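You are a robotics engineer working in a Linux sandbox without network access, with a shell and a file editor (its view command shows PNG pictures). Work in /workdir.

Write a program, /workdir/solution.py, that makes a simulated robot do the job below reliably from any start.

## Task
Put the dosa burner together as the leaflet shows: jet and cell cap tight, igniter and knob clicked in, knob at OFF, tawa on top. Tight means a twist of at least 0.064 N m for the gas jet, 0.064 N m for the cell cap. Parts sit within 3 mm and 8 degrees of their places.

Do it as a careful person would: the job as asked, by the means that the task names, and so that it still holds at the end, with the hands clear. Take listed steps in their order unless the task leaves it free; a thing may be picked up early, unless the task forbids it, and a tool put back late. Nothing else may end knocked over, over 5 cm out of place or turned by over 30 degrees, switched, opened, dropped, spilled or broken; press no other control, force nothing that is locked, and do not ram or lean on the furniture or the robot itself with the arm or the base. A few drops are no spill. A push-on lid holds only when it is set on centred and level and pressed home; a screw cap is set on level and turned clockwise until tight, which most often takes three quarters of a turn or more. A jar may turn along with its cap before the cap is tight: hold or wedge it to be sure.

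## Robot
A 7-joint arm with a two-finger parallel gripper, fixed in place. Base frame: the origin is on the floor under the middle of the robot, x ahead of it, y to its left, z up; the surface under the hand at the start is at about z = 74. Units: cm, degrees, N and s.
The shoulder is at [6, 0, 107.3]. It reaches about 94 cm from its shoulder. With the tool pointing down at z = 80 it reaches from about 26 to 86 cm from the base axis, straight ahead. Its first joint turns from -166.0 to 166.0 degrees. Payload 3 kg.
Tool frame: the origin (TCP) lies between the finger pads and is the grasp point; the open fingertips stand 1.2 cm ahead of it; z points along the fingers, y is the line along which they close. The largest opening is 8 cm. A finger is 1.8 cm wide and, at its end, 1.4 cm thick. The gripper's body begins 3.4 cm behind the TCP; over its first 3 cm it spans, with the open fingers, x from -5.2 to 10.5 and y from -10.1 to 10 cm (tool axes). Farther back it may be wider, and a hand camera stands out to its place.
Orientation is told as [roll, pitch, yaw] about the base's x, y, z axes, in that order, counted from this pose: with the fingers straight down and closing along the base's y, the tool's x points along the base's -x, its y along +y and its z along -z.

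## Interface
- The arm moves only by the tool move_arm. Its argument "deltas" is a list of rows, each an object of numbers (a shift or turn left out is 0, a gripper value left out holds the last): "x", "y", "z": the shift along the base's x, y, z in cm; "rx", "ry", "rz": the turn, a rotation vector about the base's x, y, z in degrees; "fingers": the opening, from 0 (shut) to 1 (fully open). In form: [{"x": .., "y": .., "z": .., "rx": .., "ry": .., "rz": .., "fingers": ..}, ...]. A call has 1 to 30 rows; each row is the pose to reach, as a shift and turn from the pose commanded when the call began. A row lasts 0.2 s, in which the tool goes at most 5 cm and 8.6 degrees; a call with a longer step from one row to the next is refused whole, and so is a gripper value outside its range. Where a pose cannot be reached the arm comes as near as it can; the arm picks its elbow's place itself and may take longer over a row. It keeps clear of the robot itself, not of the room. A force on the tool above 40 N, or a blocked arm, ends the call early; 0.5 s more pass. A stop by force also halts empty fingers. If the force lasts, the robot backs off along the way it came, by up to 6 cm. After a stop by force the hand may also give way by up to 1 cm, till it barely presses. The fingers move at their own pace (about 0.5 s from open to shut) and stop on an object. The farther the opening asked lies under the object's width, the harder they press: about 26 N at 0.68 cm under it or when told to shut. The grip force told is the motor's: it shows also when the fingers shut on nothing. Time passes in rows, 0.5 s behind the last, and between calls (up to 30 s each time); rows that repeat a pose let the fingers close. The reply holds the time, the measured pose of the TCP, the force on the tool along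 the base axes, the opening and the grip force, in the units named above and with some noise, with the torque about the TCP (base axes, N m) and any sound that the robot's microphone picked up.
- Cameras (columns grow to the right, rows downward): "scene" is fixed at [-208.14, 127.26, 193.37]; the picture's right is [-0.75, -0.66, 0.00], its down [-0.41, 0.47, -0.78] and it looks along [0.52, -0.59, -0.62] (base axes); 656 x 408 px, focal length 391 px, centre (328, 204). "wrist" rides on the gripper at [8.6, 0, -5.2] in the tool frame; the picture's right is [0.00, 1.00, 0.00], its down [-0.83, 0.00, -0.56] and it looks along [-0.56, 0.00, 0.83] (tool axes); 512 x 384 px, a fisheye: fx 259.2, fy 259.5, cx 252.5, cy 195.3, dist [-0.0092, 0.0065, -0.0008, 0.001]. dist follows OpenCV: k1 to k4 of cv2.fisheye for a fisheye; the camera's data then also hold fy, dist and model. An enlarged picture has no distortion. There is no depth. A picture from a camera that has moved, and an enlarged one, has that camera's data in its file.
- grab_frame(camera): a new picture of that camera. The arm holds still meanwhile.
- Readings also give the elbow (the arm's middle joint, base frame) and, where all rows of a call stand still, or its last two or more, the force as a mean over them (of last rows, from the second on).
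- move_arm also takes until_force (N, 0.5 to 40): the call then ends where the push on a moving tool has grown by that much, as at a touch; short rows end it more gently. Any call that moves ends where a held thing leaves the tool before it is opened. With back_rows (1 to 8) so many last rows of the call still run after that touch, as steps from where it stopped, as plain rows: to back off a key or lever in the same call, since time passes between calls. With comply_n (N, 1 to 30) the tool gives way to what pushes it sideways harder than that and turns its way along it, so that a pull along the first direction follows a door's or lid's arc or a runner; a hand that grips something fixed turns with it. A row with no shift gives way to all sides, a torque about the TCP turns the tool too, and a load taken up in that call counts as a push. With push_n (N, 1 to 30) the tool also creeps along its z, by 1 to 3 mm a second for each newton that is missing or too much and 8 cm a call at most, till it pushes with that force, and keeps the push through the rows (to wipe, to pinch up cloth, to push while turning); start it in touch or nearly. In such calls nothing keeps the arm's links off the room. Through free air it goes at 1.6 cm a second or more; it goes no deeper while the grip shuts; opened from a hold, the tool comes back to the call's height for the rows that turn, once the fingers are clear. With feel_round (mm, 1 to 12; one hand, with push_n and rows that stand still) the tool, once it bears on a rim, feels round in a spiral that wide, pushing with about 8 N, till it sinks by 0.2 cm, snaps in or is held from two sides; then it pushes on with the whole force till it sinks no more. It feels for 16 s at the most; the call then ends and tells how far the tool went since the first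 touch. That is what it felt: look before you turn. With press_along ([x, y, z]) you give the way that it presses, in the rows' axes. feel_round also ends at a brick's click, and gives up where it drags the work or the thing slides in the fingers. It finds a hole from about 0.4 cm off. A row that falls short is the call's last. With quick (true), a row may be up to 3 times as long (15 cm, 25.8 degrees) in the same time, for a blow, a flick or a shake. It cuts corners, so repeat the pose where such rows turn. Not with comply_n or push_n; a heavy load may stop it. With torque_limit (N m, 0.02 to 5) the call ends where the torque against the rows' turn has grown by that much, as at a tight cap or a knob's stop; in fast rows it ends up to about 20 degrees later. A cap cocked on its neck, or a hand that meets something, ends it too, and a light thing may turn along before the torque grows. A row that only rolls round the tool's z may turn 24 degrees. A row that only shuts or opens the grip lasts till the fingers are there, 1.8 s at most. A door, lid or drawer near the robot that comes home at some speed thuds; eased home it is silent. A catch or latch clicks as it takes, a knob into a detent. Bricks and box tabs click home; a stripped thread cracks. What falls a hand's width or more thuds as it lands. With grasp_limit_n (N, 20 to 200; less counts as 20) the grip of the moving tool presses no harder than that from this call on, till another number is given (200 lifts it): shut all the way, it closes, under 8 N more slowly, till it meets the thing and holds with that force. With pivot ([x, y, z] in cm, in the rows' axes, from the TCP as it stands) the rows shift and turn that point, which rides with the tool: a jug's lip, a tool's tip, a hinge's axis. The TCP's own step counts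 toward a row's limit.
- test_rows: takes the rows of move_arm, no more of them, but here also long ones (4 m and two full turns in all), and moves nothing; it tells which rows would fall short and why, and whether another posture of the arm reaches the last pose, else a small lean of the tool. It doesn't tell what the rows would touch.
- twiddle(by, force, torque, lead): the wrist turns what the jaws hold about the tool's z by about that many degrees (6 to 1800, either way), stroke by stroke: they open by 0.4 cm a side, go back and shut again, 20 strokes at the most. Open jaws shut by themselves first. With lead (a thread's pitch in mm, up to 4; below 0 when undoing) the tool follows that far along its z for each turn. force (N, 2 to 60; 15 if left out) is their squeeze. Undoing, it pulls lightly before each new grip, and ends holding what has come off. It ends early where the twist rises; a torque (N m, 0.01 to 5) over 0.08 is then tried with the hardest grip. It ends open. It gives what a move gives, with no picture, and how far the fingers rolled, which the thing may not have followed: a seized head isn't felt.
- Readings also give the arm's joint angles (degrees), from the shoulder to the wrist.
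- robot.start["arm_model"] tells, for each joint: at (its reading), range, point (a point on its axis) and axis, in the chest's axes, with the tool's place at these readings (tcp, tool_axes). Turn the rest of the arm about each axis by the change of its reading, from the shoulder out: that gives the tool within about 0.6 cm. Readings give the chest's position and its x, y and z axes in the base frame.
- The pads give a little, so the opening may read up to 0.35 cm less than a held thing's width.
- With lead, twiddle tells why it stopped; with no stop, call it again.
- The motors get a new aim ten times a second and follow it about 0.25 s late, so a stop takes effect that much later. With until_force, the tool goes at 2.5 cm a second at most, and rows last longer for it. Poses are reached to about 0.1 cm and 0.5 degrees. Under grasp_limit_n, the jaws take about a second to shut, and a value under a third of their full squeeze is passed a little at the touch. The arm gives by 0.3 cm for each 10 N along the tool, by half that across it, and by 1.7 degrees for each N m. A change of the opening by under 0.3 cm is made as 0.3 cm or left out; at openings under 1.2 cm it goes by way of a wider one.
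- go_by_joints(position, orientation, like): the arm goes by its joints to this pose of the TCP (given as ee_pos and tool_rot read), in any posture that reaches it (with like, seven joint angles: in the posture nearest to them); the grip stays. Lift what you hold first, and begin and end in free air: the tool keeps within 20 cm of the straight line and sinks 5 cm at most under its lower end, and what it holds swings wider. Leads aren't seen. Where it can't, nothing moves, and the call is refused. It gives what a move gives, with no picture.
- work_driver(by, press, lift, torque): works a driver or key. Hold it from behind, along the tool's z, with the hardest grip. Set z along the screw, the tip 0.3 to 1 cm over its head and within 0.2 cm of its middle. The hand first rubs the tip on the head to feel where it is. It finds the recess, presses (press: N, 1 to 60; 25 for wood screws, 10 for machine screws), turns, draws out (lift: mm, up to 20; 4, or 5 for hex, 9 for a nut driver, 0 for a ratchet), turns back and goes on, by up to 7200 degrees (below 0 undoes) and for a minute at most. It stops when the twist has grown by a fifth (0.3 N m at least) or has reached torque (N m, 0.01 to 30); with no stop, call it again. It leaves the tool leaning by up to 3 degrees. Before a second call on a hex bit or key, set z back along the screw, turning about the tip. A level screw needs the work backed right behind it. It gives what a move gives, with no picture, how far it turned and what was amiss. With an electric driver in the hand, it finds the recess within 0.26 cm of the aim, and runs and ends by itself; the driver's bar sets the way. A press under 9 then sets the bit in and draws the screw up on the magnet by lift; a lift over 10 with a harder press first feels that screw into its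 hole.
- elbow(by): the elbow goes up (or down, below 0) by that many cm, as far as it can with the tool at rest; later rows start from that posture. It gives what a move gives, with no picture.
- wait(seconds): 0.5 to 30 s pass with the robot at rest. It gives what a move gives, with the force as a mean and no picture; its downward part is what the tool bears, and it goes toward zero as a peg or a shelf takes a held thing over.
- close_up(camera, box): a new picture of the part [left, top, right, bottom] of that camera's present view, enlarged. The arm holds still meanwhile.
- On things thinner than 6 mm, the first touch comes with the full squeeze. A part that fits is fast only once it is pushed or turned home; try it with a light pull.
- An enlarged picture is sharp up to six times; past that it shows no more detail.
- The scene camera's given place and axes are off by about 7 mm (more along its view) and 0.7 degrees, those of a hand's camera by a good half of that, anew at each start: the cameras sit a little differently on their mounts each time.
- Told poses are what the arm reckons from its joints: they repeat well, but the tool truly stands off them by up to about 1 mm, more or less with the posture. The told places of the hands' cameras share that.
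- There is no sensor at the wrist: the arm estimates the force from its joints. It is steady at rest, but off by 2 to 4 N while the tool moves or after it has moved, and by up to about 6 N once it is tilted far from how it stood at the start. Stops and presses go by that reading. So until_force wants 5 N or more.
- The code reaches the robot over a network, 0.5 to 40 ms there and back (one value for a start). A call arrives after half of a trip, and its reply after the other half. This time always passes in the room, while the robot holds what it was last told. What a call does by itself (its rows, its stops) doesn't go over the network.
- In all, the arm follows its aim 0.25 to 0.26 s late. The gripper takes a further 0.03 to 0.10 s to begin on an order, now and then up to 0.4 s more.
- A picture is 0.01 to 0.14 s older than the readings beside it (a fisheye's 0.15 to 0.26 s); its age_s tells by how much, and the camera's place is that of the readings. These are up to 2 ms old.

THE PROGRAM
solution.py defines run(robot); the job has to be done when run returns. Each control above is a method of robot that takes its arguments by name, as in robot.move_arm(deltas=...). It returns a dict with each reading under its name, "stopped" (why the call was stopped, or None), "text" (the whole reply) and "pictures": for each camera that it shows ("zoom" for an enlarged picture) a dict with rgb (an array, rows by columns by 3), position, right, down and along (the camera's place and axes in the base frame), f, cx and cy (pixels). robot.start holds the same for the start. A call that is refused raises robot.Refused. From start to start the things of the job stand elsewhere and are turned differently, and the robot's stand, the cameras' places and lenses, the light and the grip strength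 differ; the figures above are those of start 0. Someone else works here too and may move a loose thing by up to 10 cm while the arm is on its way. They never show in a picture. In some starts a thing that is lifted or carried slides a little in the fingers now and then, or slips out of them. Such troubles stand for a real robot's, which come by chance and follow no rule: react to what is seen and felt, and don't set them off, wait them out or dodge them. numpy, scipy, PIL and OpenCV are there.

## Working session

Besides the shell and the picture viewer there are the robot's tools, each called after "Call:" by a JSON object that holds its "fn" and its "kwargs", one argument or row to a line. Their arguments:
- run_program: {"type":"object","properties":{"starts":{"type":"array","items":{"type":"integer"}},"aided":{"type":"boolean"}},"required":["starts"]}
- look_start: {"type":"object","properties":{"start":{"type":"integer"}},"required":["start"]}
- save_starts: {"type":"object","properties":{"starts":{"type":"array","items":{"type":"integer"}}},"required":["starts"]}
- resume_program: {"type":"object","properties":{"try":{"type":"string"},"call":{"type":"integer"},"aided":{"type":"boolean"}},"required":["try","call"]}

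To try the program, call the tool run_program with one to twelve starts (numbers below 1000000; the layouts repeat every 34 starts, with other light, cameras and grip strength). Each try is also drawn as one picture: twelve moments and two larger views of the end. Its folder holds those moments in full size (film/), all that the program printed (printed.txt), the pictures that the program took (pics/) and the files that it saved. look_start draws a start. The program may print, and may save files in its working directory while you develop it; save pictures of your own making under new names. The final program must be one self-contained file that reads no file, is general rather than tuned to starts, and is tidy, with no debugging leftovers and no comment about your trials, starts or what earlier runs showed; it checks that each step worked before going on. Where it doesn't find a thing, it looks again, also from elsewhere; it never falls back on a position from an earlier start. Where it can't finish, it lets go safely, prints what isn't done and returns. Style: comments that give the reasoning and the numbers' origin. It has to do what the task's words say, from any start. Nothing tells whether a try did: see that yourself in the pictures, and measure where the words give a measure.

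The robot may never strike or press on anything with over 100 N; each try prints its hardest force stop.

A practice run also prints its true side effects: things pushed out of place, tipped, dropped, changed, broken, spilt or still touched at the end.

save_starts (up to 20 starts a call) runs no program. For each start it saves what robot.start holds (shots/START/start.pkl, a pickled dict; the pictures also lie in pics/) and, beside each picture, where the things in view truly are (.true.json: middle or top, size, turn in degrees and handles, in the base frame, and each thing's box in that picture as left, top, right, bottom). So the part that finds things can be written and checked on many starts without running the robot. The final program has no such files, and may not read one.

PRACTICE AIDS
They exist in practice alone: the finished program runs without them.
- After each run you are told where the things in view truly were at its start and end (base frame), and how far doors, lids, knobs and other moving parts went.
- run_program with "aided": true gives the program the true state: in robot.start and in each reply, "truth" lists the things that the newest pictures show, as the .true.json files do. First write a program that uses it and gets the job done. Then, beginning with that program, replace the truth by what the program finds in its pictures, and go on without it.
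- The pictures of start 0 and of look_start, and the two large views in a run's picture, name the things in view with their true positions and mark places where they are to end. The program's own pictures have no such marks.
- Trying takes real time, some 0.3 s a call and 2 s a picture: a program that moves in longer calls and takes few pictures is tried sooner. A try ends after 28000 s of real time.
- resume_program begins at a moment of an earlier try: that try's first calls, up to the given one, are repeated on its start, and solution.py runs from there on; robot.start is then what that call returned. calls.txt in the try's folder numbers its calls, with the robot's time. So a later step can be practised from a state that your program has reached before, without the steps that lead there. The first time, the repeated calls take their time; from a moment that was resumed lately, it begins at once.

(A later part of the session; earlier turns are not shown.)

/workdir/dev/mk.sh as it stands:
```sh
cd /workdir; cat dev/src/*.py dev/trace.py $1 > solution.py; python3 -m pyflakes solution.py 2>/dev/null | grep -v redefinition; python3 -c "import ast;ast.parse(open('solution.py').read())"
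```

```bash
cd /workdir && bash dev/mk.sh && wc -l dev/src/*.py solution.py && cat dev/trace.py && cat dev/src/10_head.py
```

```text
    79 dev/src/10_head.py
   125 dev/src/20_shapes.py
   158 dev/src/25_parts.py
   195 dev/src/30_vision.py
   246 dev/src/35_search.py
   205 dev/src/50_arm.py
   181 dev/src/55_room.py
   345 dev/src/60_job.py
   493 dev/src/70_work.py
  2153 solution.py
  4180 total


# ---- DEV ONLY
import pickle, os, time, traceback
np.set_printoptions(suppress=True,precision=2,linewidth=220)
_F=open('trace.txt','w'); _N=[0]; _T={}; _J=[None]
def log(*a): print(*a,file=_F,flush=True)
def brief(r): return ' | '.join(l for l in r['text'].split('\n') if not l.startswith(('chest','elbow','joints allow','joint angles','finger_force','moment')))
class Logged:
    def __init__(s,r): s.r=r; s.start=r.start; s.Refused=r.Refused; s.f=open('log.txt','w'); s.n=0; s.t=0
    def __getattr__(s,name):
        def f(**k):
            r=getattr(s.r,name)(**k); s.n+=1; s.t=r.get('time',s.t)
            for t in r.get('truth',[]) if name in('grab_frame','close_up') else []: _T[t['name'].split()[-1]]=(s.n,t)
            d=k.get('deltas'); a={a:b for a,b in k.items() if a!='deltas'}
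            last=d and {a:round(b,2) for a,b in d[-1].items() if abs(b)>.004 or a=='fingers'}
            line=(s.n,name,len(d) if d else '',last or '',a or '','=>',brief(r)[:600] if name not in('grab_frame','close_up') else '',r.get('joint angles',''))
            print(*line,file=s.f,flush=True)
            if name=='twiddle': log('     ',s.n,'twiddle',r.get('fingers rolled'),r['ee_pos'][2],r['stopped'],r.get('heard',''))
            elif name=='go_by_joints': log('     ',s.n,name,_J[0].arm.joints,'->',r['joint angles'])
            elif name=='test_rows':
                if 'every row' not in r['text']: log('     ',s.n,name,last,r['text'][:110].replace('\n',' '))
            elif 'push_n' in k or r.get('heard') or (r.get('stopped') and 'until_force' not in k): log('     ',s.n,name,a,r.get('ee_pos'),r.get('contact_force'),r.get('heard',''),(r.get('stopped') or '')[:90])
            return r
        return f
def rel(pose):
    q=_J[0].bench.body.inv()@pose; return f'{q.p} tilt {q.tilt:.1f} yaw {q.yaw if not 45<q.tilt<135 else foot_bearing(q):.1f}'
def tru(name):
    n,t=_T.get(name,(0,None))
    if not t or n<_J[0].arm.robot.n-1: return ''
    B=_J[0].bench.body; c=np.array(t['centre'],float)
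    if name=='tawa': c=c-turn('z',t['yaw'])@(6.6,0,0)
    return f"T {B.inv()(np.r_[c[:2],t['foot_top_z'][0]]).round(1)} {t['tilt']} {wrap(t['yaw']-B.yaw):.0f}"
def keep(views,tag,name,pose,others=(),extra=()):
    n=_J[0].arm.robot.n; view=views[0]; sc=(420 if not view.fisheye else 512)/view.rgb.shape[1]
    im=cv2.resize(view.rgb[...,::-1],None,fx=sc,fy=sc,interpolation=cv2.INTER_AREA); im=(255*(im/255.)**.8).astype(np.uint8)
    for shape,P,o,c in ([(SHAPES[name],pose,others,(0,255,0))] if pose else [])+list(extra):
        for u,v in (view.project(P(seen_edges(view,shape,P,o)[0]))+.5)*sc-.5: cv2.circle(im,(int(round(u)),int(round(v))),1,c,-1)
    cv2.imwrite(f'd{n:03d}_{tag}_{name}.jpg',im)
    J=_J[0]; b=J.bench; pk=lambda P:(P.p,P.R)
    vs=[dict(pic=dict(v.data,rgb=cv2.imencode('.jpg',v.rgb,[1,95])[1]),tool=pk(v.tool),width=v.width) for v in views]
    pickle.dump(dict(views=vs,mount=J.arm.mount,tint=J.arm.tint,pose=pose and pk(pose),body=pk(b.body),truth={k:t for k,(m,t) in _T.items()},boards=[(pk(p),h) for p,h in b.boards],name=name,
        loose={k:pk(v) for k,v in b.loose.items()},fitted={k:pk(v) for k,v in b.fitted.items()},holders={k:pk(v) for k,v in b.holders.items()},held=J.load and pk(J.load.pose)),open(f'd{n:03d}_{tag}_{name}.pkl','wb'))
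def after(owner,fname):
    def deco(g):
        f=getattr(owner,fname) if owner else globals()[fname]
        def w(*a,**k):
            t=time.process_time(); r=f(*a,**k); _C[0]=time.process_time()-t; g(r,*a,**k); return r
        setattr(owner,fname,w) if owner else globals().__setitem__(fname,w)
        return g
    return deco
def N(): return _J[0].arm.robot.n
_V=[]; _C=[0]
@after(Arm,'close_up')
def _(r,*a,**k): _V[:]=_V[-2:]+[r]
@after(Bench,'calibrate')
@after(Bench,'confirm_body')
def _(r,s,b): log(N(),'body',r,s.body and (s.body.p,round(s.body.yaw,1)),s.arm.mount,s.arm.tint)
@after(Bench,'survey')
def _(r,s): log(N(),'survey',*[f'{k}{s.body.inv()(v.p).round(0)[:2]}' for k,v in s.loose.items()],'MISSING',set(SEATS)-set(s.loose)-set(s.fitted),'boards',*[f'{s.body.inv()(p.p)[:2]} {wrap(p.yaw-s.body.yaw):.1f}' for p,h in s.boards],f'cpu {_C[0]:.0f}')
@after(Bench,'fit_near')
def _(fit,s,name,views,guess,seated):
    P=fit.pose; log(N(),'exam',name,rel(P),f'm {fit.merit:.2f} w {fit.weight:.1f}',tru(name),f'twist {twist_of(views[0].tool):.0f}',f'cpu {_C[0]:.0f}','SEATED' if seated else '')
    keep(views,'exam',name,P,s.things(name,P.p),[(HOLDERS[k],h,(),(0,255,255)) for k,h in s.holders.items()])
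@after(Bench,'lose')
def _(r,s,name,spot): log(N(),'LOST',name,s.body.inv()(spot))
_review=Bench.review
def _rv(s,view,but):
    old=dict(s.loose); _review(s,view,but)
    m=support(view,s.landmarks()+SHEET,s.body,s.neighbours())
    if m[1]>60 and m[0]<.25: log(f'      widebody {m[0]:.2f} n {m[1]}')
    for k,v in s.loose.items():
        if v is not old[k]: log(N(),'  MOVED',k,rel(old[k]),'->',rel(v),tru(k)); keep([view],'moved',k,v)
Bench.review=_rv
_nh=Bench.note_holder
def _n(s,name,view):
    had=name in s.holders; _nh(s,name,view)
    if name in s.holders and not had: log('      holder',name,s.body.inv()(s.holders[name].p))
Bench.note_holder=_n
_refit=Bench.follow_body
def _rf(s,views,others):
    B=s.body; _refit(s,views,others); m=support(views[0],s.landmarks(),s.body,others)
    if s.doubtful or m[0]<.4 or np.linalg.norm(B.p-s.body.p)>.12: log('      body','DOUBT' if s.doubtful else '',B.inv()(s.body.p)[:2],f'{m[0]:.2f} n {m[1]}')
Bench.follow_body=_rf
@after(Job,'clear_away')
def _(r,s,name,bl): log(N(),'CLEARED',name,rel(s.bench.loose[name]))
@after(Planner,'plan')
def _(r,s,name,pose,due):
    if r[2]: return log('      blocker',r[2],f'cpu {_C[0]:.0f}')
    g=r[0]; t=g.tool(pose); log(f'      grasp {g.kind[0]:.1f} {g.kind[1:3]} askew {to_rotvec(g.askew.R).round(0)} twist {twist_of(t):.0f} lean {lean_of(t):.0f} open {g.opening:.1f} cost {g.cost:.1f} room {room_for(t,g.opening,s.bench.obstacles(pose.p,name)):.2f} sunk {s.bench.sunk(t,g.opening):.2f}','seat' if r[1] else 'SPOT',f'cpu {_C[0]:.0f}')
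@after(None,'refined')
def _(pose,views,name,p0,spread,reach,o=()):
    if len(views)==3: log(N(),'look2',name,p0.inv()(pose.p),f'm {judged(views[2:],name,pose,o).merit:.2f}'); keep(views[2:],'look2',name,pose,o)
@after(Bench,'overview')
def _(v,s,*a): keep([v],'over','all',None)
@after(Bench,'spots')
def _(r,s,view,name,fallen=False):
    if fallen: log(N(),'spots',name,*[f'{m:.2f}{s.body.inv()(p.p).round(1)}{p.tilt:.0f}' for m,p in r[:4]],tru(name),f'cpu {_C[0]:.0f}')
@after(None,'in_hand')
def _(r,view,name,held):
    P=r or held; log(N(),'inhand',name,'' if r else 'NO',P(held.inv().p),to_rotvec(P.R@held.R.T),f'm {judged([view],name,view.tool@P).merit:.2f} w {view.width}')
    b=_J[0].bench; keep([view],'in',name,view.tool@P,(),[(b.landmarks(),b.body,[(SHAPES[name],view.tool@P)],(255,255,0))])
_lower=Arm.lower
def _lo(s,*a):
    r=_lower(s,*a); L=_J[0].load
    if L or r: log(N(),'  lower',r,rel(s.tool@L.pose) if L else f'tips {s.tool((0,0,TIP))[2]-SHEET_Z:.2f}',f'twist {twist_of(s.tool):.0f} lean {lean_of(s.tool):.0f}')
    return r
Arm.lower=_lo
@after(Job,'advance')
def _(r,s,name):
    if r: log(N(),'=====',name,r,f't={s.arm.robot.t:.0f}')
@after(Job,'reopen')
def _(r,s): log(N(),'REOPEN',s.open_steps())
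_print=print
def print(*a,**k):
    _print(*a,**k)
    if 'file' not in k: log(N(),'!!!!',*a)
_init=Job.__init__
def _in(s,r): _J[0]=s; _init(s,r)
Job.__init__=_in
_run=run
def run(robot):
    t=time.time()
    try: _run(Logged(robot))
    except Exception: log(traceback.format_exc()); raise
    log('real',time.time()-t,'cpu',time.process_time())
"""Assemble the dosa burner in the order of its leaflet."""
from collections import Counter
from itertools import product
from typing import NamedTuple

import cv2
import numpy as np
from scipy.optimize import least_squares
from scipy.spatial import cKDTree
from scipy.spatial.transform import Rotation

UP = np.array([0.0, 0.0, 1.0])
TOOL_DOWN = np.diag([-1.0, 1.0, -1.0])      # tool axes at roll = pitch = yaw = 0


def turn(axis, degrees):
    """Rotation matrix about 'x', 'y', 'z' or about a vector."""
    axis = np.eye(3)["xyz".index(axis)] if isinstance(axis, str) else unit(axis)
    return Rotation.from_rotvec(axis * degrees, degrees=True).as_matrix()


def from_rotvec(degrees):
    return Rotation.from_rotvec(degrees, degrees=True).as_matrix()


def to_rotvec(matrix):
    return Rotation.from_matrix(matrix).as_rotvec(degrees=True)


def unit(v):
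    v = np.asarray(v, float)
    return v / (np.linalg.norm(v, axis=-1, keepdims=True) + 1e-12)


def wrap(angle, period=360.0):
    return (angle + period / 2) % period - period / 2


def bearing(v):
    return float(np.degrees(np.arctan2(v[1], v[0])))


def angle_between(a, b):
    return float(np.degrees(np.arccos(np.clip(unit(a) @ unit(b), -1, 1))))


class Pose:
    """A place p and axes R; calling it maps local points into the parent frame."""

    def __init__(self, p=(0, 0, 0), R=np.eye(3)):
        self.p, self.R = np.array(p, float), np.array(R, float)

    def __call__(self, points):
        return np.asarray(points, float) @ self.R.T + self.p

    def __matmul__(self, other):
        return Pose(self(other.p), self.R @ other.R)

    def inv(self):
        return Pose(-self.R.T @ self.p, self.R.T)

    def moved(self, shift):
        return Pose(self.p + shift, self.R)

    def raised(self, height):
        return self.moved(UP * height)

    @property
    def yaw(self):
        return bearing(self.R[:, 0])

    @property
    def tilt(self):
        return angle_between(self.R[:, 2], UP)


def level(p, yaw=0.0):
    return Pose(p, turn("z", yaw))
```

```bash
cd /workdir && cat dev/src/70_work.py | head -420
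```

```text
# ---------------------------------------------------------------- choosing a grasp and where to go with it

TURNING_SPOT = (0, -12.3, 0)    # on the sheet's front edge, where the camera can hang lower than the sheet
DETOUR = 2.0                    # the cost of laying a part there and taking it afresh
CLEARING = 2.5                  # the cost of moving another part out of the way first


class Load(NamedTuple):
    name: str
    pose: Pose          # in the tool frame
    width: float


def let_go_height(load):
    """The fingertips stay 0.2 above the cell's tube, so a hand that holds it low lets it go sooner."""
    tips = load.pose.inv()(hand_corners(load.width)[:8])[:, 2].min()
    return max(SEATS[load.name].let_go, 0.9 - tips) if load.name == "cell" else SEATS[load.name].let_go


def quarters(pose):
    """0 for a part that stands, 1 for one that lies, 2 for one on its head."""
    return int((pose.tilt + 40) // 90)


class Planner:
    """Goals are (cost, pose of the part)."""

    def __init__(self, bench):
        self.arm, self.bench = bench.arm, bench
        self.missed = []        # tool poses at which a grasp failed
        self.cleared = []       # the parts that were moved out of the way
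        self.turns = []         # (name, quarters before, quarters after) of what was laid on the turning spot

    def seatings(self, load):
        """Every pose in which the part is right. The hand is judged a little higher up, as the holds
        are made to bring the fingertips close to the seat."""
        seat, step = SEATS[load.name], PERIOD[load.name][0] if load.name in PERIOD else 7.5
        return [(0, self.bench.body @ level((*seat.xy, let_go_height(load) + 0.6), seat.yaw + yaw))
                for yaw in np.arange(0, 360, step)]

    def layings(self, load, now):
        """Poses on the turning spot for a part that is taken at the pose now. The hand leans 45 degrees
        either way, so each visit can turn the part a quarter further towards standing."""
        name, spot, goals = load.name, self.bench.body(TURNING_SPOT), []
        rights_itself = np.degrees(np.arctan2(radius_of(name), middle_of(name)[2])) - 8
        there = np.linalg.norm(ground_under(name, now) - spot) < 2.5
        for twist, pitch in product(range(-96, 200, 8), range(-45, 46, 15)):
            pose = tool_pose(spot, azimuth(spot) + twist, pitch) @ load.pose
            rest = 0 if pose.tilt < rights_itself else 90 if abs(pose.tilt - 90) < 12 else 180 if pose.tilt > 168 else None
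            # The wrist manages the next lean best along a line 16 degrees to the left of the arm's.
            askew = abs(wrap(foot_bearing(pose) - azimuth(spot) - 16, 360 if name in LONG else 180)) if rest == 90 else 0
            if rest is not None and rest < now.tilt + 45 and askew < 10:
                no_gain = (there and abs(rest - now.tilt) < 20) + self.turns.count((name, quarters(now), quarters(pose)))
                unsteady = name in LONG and rest == 0
                goals.append((DETOUR + rest / 30 + abs(pose.tilt - rest) / 20 + askew / 40 + 2 * no_gain + 8 * unsteady,
                              stood(name, pose, spot)))
        return goals

    def parkings(self, name, now, blocked=None):
        """The roomiest places on the boards for a part as it rests, if possible a hand's half
        length from the part that it blocks. They keep 5 cm from the edges."""
        flat = now if quarters(now) else level(now.p, now.yaw)
        spots = np.array([board((x, y, 0)) for board, half in self.bench.boards
                          for x in np.arange(5 - half[0], half[0] - 5, 1.5)
                          for y in np.arange(5 - half[1], half[1] - 5, 1.5)])
        outline = (skin(name, flat) - ground_under(name, flat))[::9, :2]
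        things = cKDTree(self.bench.obstacles(None, name)[:, :2])
        space = np.minimum(things.query(spots[:, None, :2] + outline)[0].min(1),
                           things.query(spots[:, :2])[0] - radius_of(name))
        ease = np.minimum(space, 10)
        if blocked is not None:
            ease = np.minimum(ease, np.linalg.norm(spots[:, None, :2] + outline - blocked[:2], axis=-1).min(1) - 8)
        costs = np.linalg.norm(spots - now.p, axis=1) / 40 - ease / 3
        return [(costs[i], stood(name, level((0, 0, 0), yaw) @ flat, spots[i]))
                for i in [i for i in np.argsort(costs) if space[i] > 0.8][:6]
                for yaw in range(0, 360, 360 if name == "tawa" else 15)]

    def on_spot(self, name):
        """Another part that takes up the turning spot, or None."""
        return next((other for other, pose in self.bench.loose.items()
                     if other != name and len(near(skin(other, pose), self.bench.body(TURNING_SPOT), 3.5))), None)

    def hand_cost(self, tool, width, points):
        """A hand that would touch the ground may stay higher; the pads bear well up to 0.2 and barely at 0.4."""
        sunk = self.bench.sunk(tool, width)
        if sunk > 0.42:
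            return np.inf
        return 2 * sunk + 16 * max(0, sunk - 0.2) + room_cost(room_for(tool.raised(sunk), width, points))

    def best_goal(self, load, goals):
        """The cost and the pose of the goal that suits the hand best."""
        options = [(cost + posture_cost(pose @ load.pose.inv()), pose) for cost, pose in goals]
        best, points = (np.inf, None), {}
        for cost, pose in sorted(options, key=lambda option: option[0]):
            if cost < best[0]:
                tool, place = pose @ load.pose.inv(), tuple(np.round(pose.p / 4))
                if place not in points:
                    points[place] = self.bench.obstacles(pose.p, load.name)
                cost += self.hand_cost(tool, load.width + 0.9, points[place])
                if cost < best[0] and self.arm.manages(tool):
                    best = cost, pose
        return best

    def best_grasp(self, name, pose, way_on, without=None):
        """The cost, the grasp that costs least here and on its way on together, and whether that way
        leads to the seat. way_on(load, seats) gives the last two for a kind of grasp."""
        points = self.bench.obstacles(pose.p, name, without)
        options = [(grasp.cost + posture_cost(grasp.tool(pose)), grasp) for grasp in grasps(name, pose)]
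        best, onward = (np.inf, None, None), {}
        for cost, grasp in sorted(options, key=lambda option: option[0]):
            if cost + onward.get(grasp.kind, (0,))[0] >= best[0]:
                continue
            tool = grasp.tool(pose)
            cost += self.hand_cost(tool, grasp.opening, points)
            cost += 1.5 * sum(np.linalg.norm(tool.p - other.p) < 1 and np.linalg.norm(to_rotvec(tool.R @ other.R.T)) < 20
                              for other in self.missed if not without)
            if cost < best[0] and grasp.kind not in onward:
                onward[grasp.kind] = way_on(Load(name, grasp.held, grasp.width), grasp.seats)
            if cost < best[0] and cost + onward[grasp.kind][0] < best[0] and self.arm.manages(tool):
                best = cost + onward[grasp.kind][0], grasp, onward[grasp.kind][1]
        return best

    def plan(self, name, pose, due):
        """The grasp, whether it leads to the seat, and another part that is better moved first, or None."""
        def way_on(load, seats):
            straight = self.best_goal(load, self.seatings(load))[0] if seats and due else np.inf
            if straight < DETOUR or name in WIDE:
                return straight, True
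            detour = self.best_goal(load, self.layings(load, pose))[0]
            return min(straight, detour), straight < detour

        cost, grasp, to_seat = self.best_grasp(name, pose, way_on)
        blocker = self.on_spot(name) if grasp and not to_seat else None
        for other, at in self.bench.loose.items() if cost > CLEARING else ():
            if other != name and len(near(skin(other, at), pose.p, 14)):
                cleared = self.best_grasp(name, pose, way_on, other)[0] + CLEARING * (1 + self.cleared.count(other))
                if cleared < cost:
                    cost, blocker = cleared, other
        if not grasp and not blocker:
            raise Trouble("the hand cannot get at it")
        return grasp, to_seat, blocker


# ---------------------------------------------------------------- putting it together

TOUCH = 6.0     # N; the force reading is off by up to 4 N on the move
TIGHT = 0.1     # N m; half as much again as the 0.064 asked, and still within the jaws' friction
PRESSES = (15, 23, 30)      # N; push fits take 5 to 25, so no harder than it takes
# How far a part may be off its seat: sideways and too high (cm), tilted and turned (degrees). The task
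# allows 0.3 and 8; a third of that is kept for the error of seeing unless corrections bring no gain.
CAREFUL, ASKED = (0.2, 0.22, 5, 5), (0.3, 0.3, 8, 8)


class Job:
    def __init__(self, robot):
        self.arm = Arm(robot)
        self.bench = Bench(self.arm)
        self.planner = Planner(self.bench)
        self.load = None
        self.goes = Counter()   # at each open step
        self.failed = False     # the last step went wrong
        self.shaken = False     # a heavy part has had a mishap since the loose fits were looked at
        self.fast = set()       # screwed parts that are tight and clicked ones that have clicked
        self.clicks = 0         # the count of snaps when the present part was taken

    # -- taking and letting go

    def pick(self, name, pose, views, grasp):
        arm, bench = self.arm, self.bench
        tool = grasp.tool(pose)
        # A second look from just above shows that it is still there. The tawa is too big to show from so near.
        above = 6.0 if name == "tawa" else 2.0 + skin(name, pose)[:, 2].max() - tool((0, 0, TIP))[2]
        bench.travel(tool.raised(above), grasp.opening)
        view, others = arm.close_up(skin(name, pose), 1.2), bench.things(name, pose.p)
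        pose = refined([*views, view], name, pose, (0.2, 0.2, 0.2, 1, 1, 2), 0.3, others)
        if judged([view], name, pose, others).merit < STILL_THERE:
            raise Trouble("it is no longer where it was")
        pose = bench.loose[name] = bench.resting(name, pose)
        tool = grasp.tool(pose)
        goal = tool.raised(min(0.4, bench.sunk(tool, grasp.opening)))
        arm.move(goal.raised(above - 1), speed=5)
        if arm.lower(above - 1, TOUCH, 2.5):
            if arm.tool.p[2] > goal.p[2] + 0.3:
                self.planner.missed.append(tool)
                raise Trouble("a finger met something on its way down")
            arm.move(arm.aim.raised(0.15), speed=2)
        arm.settle()
        # Shutting centres the part between the fingers; along the pads it stays as it is.
        held = grasp.held.moved(arm.tool.inv()(tool.p) * (1, 0, 1))
        arm.grip(0)
        arm.wait()
        # Only a grasp that leads into the seat has to be exact; the others are followed by a fresh look.
        if abs(arm.width - grasp.width) > (0.3 if grasp.seats else 0.2 + 0.2 * grasp.width):
            self.planner.missed.append(tool)
            shut = arm.width
            arm.grip(max(grasp.opening, shut + 0.6))
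            raise Trouble(f"the fingers shut to {shut:.1f} cm, not {grasp.width:.1f}")
        self.load, self.clicks = Load(name, held, arm.width), arm.clicks
        self.fast.discard(name)
        # What lies against the body's wall comes away from it as it rises.
        low = skin(name, pose)[skin(name, pose)[:, 2] < SHEET_Z - 1]
        walled = name != "cell" or pose.tilt > 45
        wall = min(bench.body(SHEET_RIM), key=lambda point: np.linalg.norm(point - pose.p))
        away = unit((pose(middle_of(name)) - wall) * (1, 1, 0)) if walled and bench.over_sheet(low, 0.8).any() else 0 * UP
        arm.move(arm.aim.moved(2 * UP + 1.5 * away), speed=5)

    def release(self):
        """Opens just enough to be free, and rises till the fingers are above the part."""
        arm, load = self.arm, self.load
        pose = self.bench.loose[load.name] = arm.tool @ load.pose
        self.load = None
        arm.grip(load.width + 0.9)
        arm.rest()
        arm.move(arm.aim.raised(max(2, 2.5 + skin(load.name, pose)[:, 2].max() - arm.aim.p[2])), speed=6)

    def set_down(self, pose):
        """Lays what is held on a surface and lets go."""
        if pose is None:
            raise Trouble("the hand cannot set it down")
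        self.bench.travel((pose @ self.load.pose.inv()).raised(2), load=self.load)
        self.arm.lower(2.5, TOUCH, 1.5)
        self.release()

    def put_aside(self):
        """To the turning spot, more upright if that can be; a wide part goes back to a board."""
        load, planner = self.load, self.planner
        before = self.bench.loose[load.name]
        if load.name in WIDE or planner.on_spot(load.name):
            return self.set_down(planner.best_goal(load, planner.parkings(load.name, before))[1])
        pose = planner.best_goal(load, planner.layings(load, before))[1]
        self.set_down(pose)
        planner.turns.append((load.name, quarters(before), quarters(pose)))

    def clear_away(self, name, blocked):
        """Moves a part that is in the hand's way to the spot blocked."""
        bench, planner = self.bench, self.planner
        planner.cleared.append(name)
        pose, views = bench.locate(name)
        pose = bench.resting(name, pose)
        goals = planner.parkings(name, pose, blocked)
        grasp = planner.best_grasp(name, pose, lambda load, _: (planner.best_goal(load, goals)[0] + 4, False))[1]
        if not grasp:
            raise Trouble(f"the {name} is in the way and cannot be moved")
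        self.pick(name, pose, views, grasp)
        self.set_down(planner.best_goal(self.load, goals)[1])

    def recover(self):
        """After a step has failed: gets clear, and frees the hand or finds what has left it."""
        arm, bench, load = self.arm, self.bench, self.load
        arm.wait()
        arm.aim = arm.tool
        self.shaken |= bool(load) and load.name in WIDE
        if load and arm.width < load.width - 0.35:
            bench.lose(load.name, (arm.tool @ load.pose).p)
            self.load = None
        arm.rise_to(min(arm.aim.p[2] + 4, 100))
        if self.load:
            if load.name not in WIDE and bench.doubtful:
                bench.find_body()
            self.put_aside()
        elif load:
            bench.search(load.name, bench.lost[load.name])

    # -- seating

    def sight_in(self):
        """One close-up of the held part over its seat. Both are measured in the same picture,
        so what is left of the camera's error drops out."""
        arm, bench, load = self.arm, self.bench, self.load
        name, seat = load.name, SEATS[load.name]
        view = arm.close_up(np.r_[skin(name, arm.tool @ load.pose), bench.body([(*seat.xy, max(0, seat.home))])], 1.2)
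        held = in_hand(view, name, load.pose)
        if held is None:
            raise Trouble("it does not show in the fingers as it should")
        self.load = load._replace(pose=held)
        bench.follow_body([view], [(SHAPES[name], arm.tool @ held)])
        if bench.doubtful:
            raise Trouble("the body is not where it was")

    def insert(self):
        """Brings the held part down into its seat."""
        arm, bench, name = self.arm, self.bench, self.load.name
        seat = SEATS[name]
        goal = self.planner.best_goal(self.load, self.planner.seatings(self.load))[1]
        if goal is None:
            raise Trouble("the hand cannot bring it to its seat like this")
        yaw = (bench.body.inv() @ goal).yaw

        def tool_at(height):
            return bench.body @ level((*seat.xy, height), yaw) @ self.load.pose.inv()

        def foot():
            return (arm.tool @ self.load.pose).p[2] - SHEET_Z

        bench.travel(tool_at(seat.entry + 1.2), load=self.load)
        for _ in range(3):
            if name != "tawa":      # its handle blinds the camera
                self.sight_in()
            # A part is screwed on about the tool's own axis, and between strokes the jaws must find it again.
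            held = self.load.pose
            if name in PITCH_MM and (held.tilt < 176.5 or abs(held.p[0]) > 0.15 or held.p[2] > TIP + HOLDS[name][0] + 0.35):
                raise Trouble("it sits too askew in the fingers to be screwed on")
            depth = let_go_height(self.load)
            arm.move(tool_at(seat.entry + 0.5), speed=3)
            arm.settle()
            touched = arm.lower(seat.entry + 0.5 - depth + (0 if name in LONG else 0.5), TOUCH)
            if touched and foot() > (seat.entry + depth) / 2 and name not in (*PITCH_MM, "stand", "tawa"):
                arm.follow([arm.aim] * 5, push_n=9, feel_round=2, press_along=[0, 0, -1])
                arm.wait()
            if foot() < max(depth + 0.4, seat.entry - 0.3) or name == "tawa":
                return
            arm.move(arm.aim.raised(seat.entry + 1.2 - foot()), speed=3)
            arm.rest()
        raise Trouble("it does not go in")

    def reach_round(self, name, pose, yaw):
        """Brings the open fingers round a part that stands on its thread or stem."""
        tips, width = HOLDS[name]
        tool = tool_pose(self.bench.seat(name).p * (1, 1, 0) + UP * (pose.p[2] + tips + TIP), yaw)
        self.bench.travel(tool.raised(3), width + 1.2)
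        if self.arm.lower(3, TOUCH, 2):
            raise Trouble("a finger met something on its way down")

    def tighten(self, name):
        """With the fingers round a screwed part: clockwise till the twist rises. That takes about three
        turns, so a rise that comes sooner has to come twice."""
        arm, turned = self.arm, 0
        self.load, self.bench.loose[name] = None, self.bench.seat(name)
        if name in self.fast:       # tight yet not down: it is cocked and has to start again
            self.fast.remove(name)
            arm.call("twiddle", by=-720, force=30, lead=-PITCH_MM[name])
        for _ in range(8):          # whole turns keep the wrist off its stop
            reply = arm.call("twiddle", by=360, force=15, torque=TIGHT, lead=PITCH_MM[name])
            turned += reply["fingers rolled"]
            if reply["stopped"] and (turned > 900 or reply["fingers rolled"] < 45):
                break
        arm.move(arm.aim.raised(6), speed=6, width=HOLDS[name][1] + 1.4)
        if "twist" not in (reply["stopped"] or ""):
            raise Trouble("it does not get tight")
        self.fast.add(name)

    def press(self, name, pose):
        """Presses a part home with the fingertips. The igniter's electrode passes between them."""
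        arm, (height, opening) = self.arm, CLICKED[name]
        tool = tool_pose(pose(UP * height) + UP * TIP, self.bench.body.yaw + 90)
        self.bench.travel(tool.raised(2), opening)
        arm.move(tool.raised(0.9), speed=4)
        arm.settle()
        if not arm.lower(1.5, TOUCH):
            raise Trouble("the fingers found nothing to press")
        before = arm.clicks
        for force in PRESSES:
            if arm.clicks == before:
                arm.follow([arm.aim] * 6, push_n=force)
        arm.move(arm.aim.raised(4), speed=5)
        arm.rest()
        if arm.clicks == self.clicks:
            raise Trouble("it does not click")
        self.fast.add(name)

    def turn_off(self, pose):
        """Turns the knob on its stem till its mark is at OFF."""
        arm, bench = self.arm, self.bench
        self.reach_round("knob", pose, pose.yaw + 90)
        arm.grip(0)
        arm.follow(path(arm.aim, tool_pose(arm.aim.p, bench.body.yaw + 90), 4), torque_limit=0.3)
        arm.grip(HOLDS["knob"][1] + 1.2)
        arm.move(arm.aim.raised(4), speed=6)
        bench.loose["knob"] = bench.seat("knob")

    # -- the steps

    def faults(self, name, pose):
        """How far a part is off its seat: sideways and too high (cm), tilted and turned (degrees)."""
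        seat, at = SEATS[name], self.bench.body.inv() @ pose
        turned = abs(wrap(at.yaw - seat.yaw, PERIOD[name][0])) if name in PERIOD else 0
        return np.array([np.linalg.norm(at(middle_of(name))[:2] - seat.xy), at.p[2] - seat.home, at.tilt, turned])

    def advance(self, name):
        """Looks at the part and takes it one step further. True once it is seen to be right."""
        bench = self.bench
        pose, views = bench.locate(name)
        if 0.3 < self.faults(name, pose)[0] < 1.2 and pose.tilt < 5:     # or has the body slid, and the part with it?
            bench.find_body()
            bench.loose[name] = pose
        off, tolerance = self.faults(name, pose), CAREFUL if self.goes[name] <= 5 else ASKED
        # All but stand and tawa nest with under 1 mm of play once they are down. What seems more is
        # the body's creep, which cannot be followed where a part hides its own seat.
        creep = np.array([0 if name in ("stand", "tawa") else 0.4, 0, 0, 0])
        if np.all(off - creep < tolerance) and (name in self.fast or name not in (*PITCH_MM, *CLICKED)):
            bench.fitted[name] = level((*SEATS[name].xy, SEATS[name].home), wrap(pose.yaw - bench.body.yaw))
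            del bench.loose[name], self.goes[name]
            return True
        # What is fast is never pulled at: the body would come along.
        fast = name in self.fast and off[0] < 1 and off[2] < 20
        if name == "knob" and fast and off[3] > tolerance[3]:
            self.turn_off(pose)
        elif name in CLICKED and (fast or np.all(off < (0.35, 0.5, 10, 8))):
            self.press(name, pose)
        elif name in PITCH_MM and (fast or np.all(off < (0.25, 0.75, 6, 1))):
            self.reach_round(name, pose, bench.body.yaw + 90)
            self.tighten(name)
        else:
            self.carry(name, pose, views)
        return False

    def carry(self, name, pose, views, due=True):
        """From where it is to its seat, or to the turning spot if it has to be taken afresh or is not due."""
        pose = self.bench.resting(name, pose)
        grasp, to_seat, blocker = self.planner.plan(name, pose, due)
        if blocker:
            return self.clear_away(blocker, pose.p)
        self.pick(name, pose, views, grasp)
        if not to_seat:
            return self.put_aside()
        self.insert()
        if name in PITCH_MM:
            return self.tighten(name)
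```

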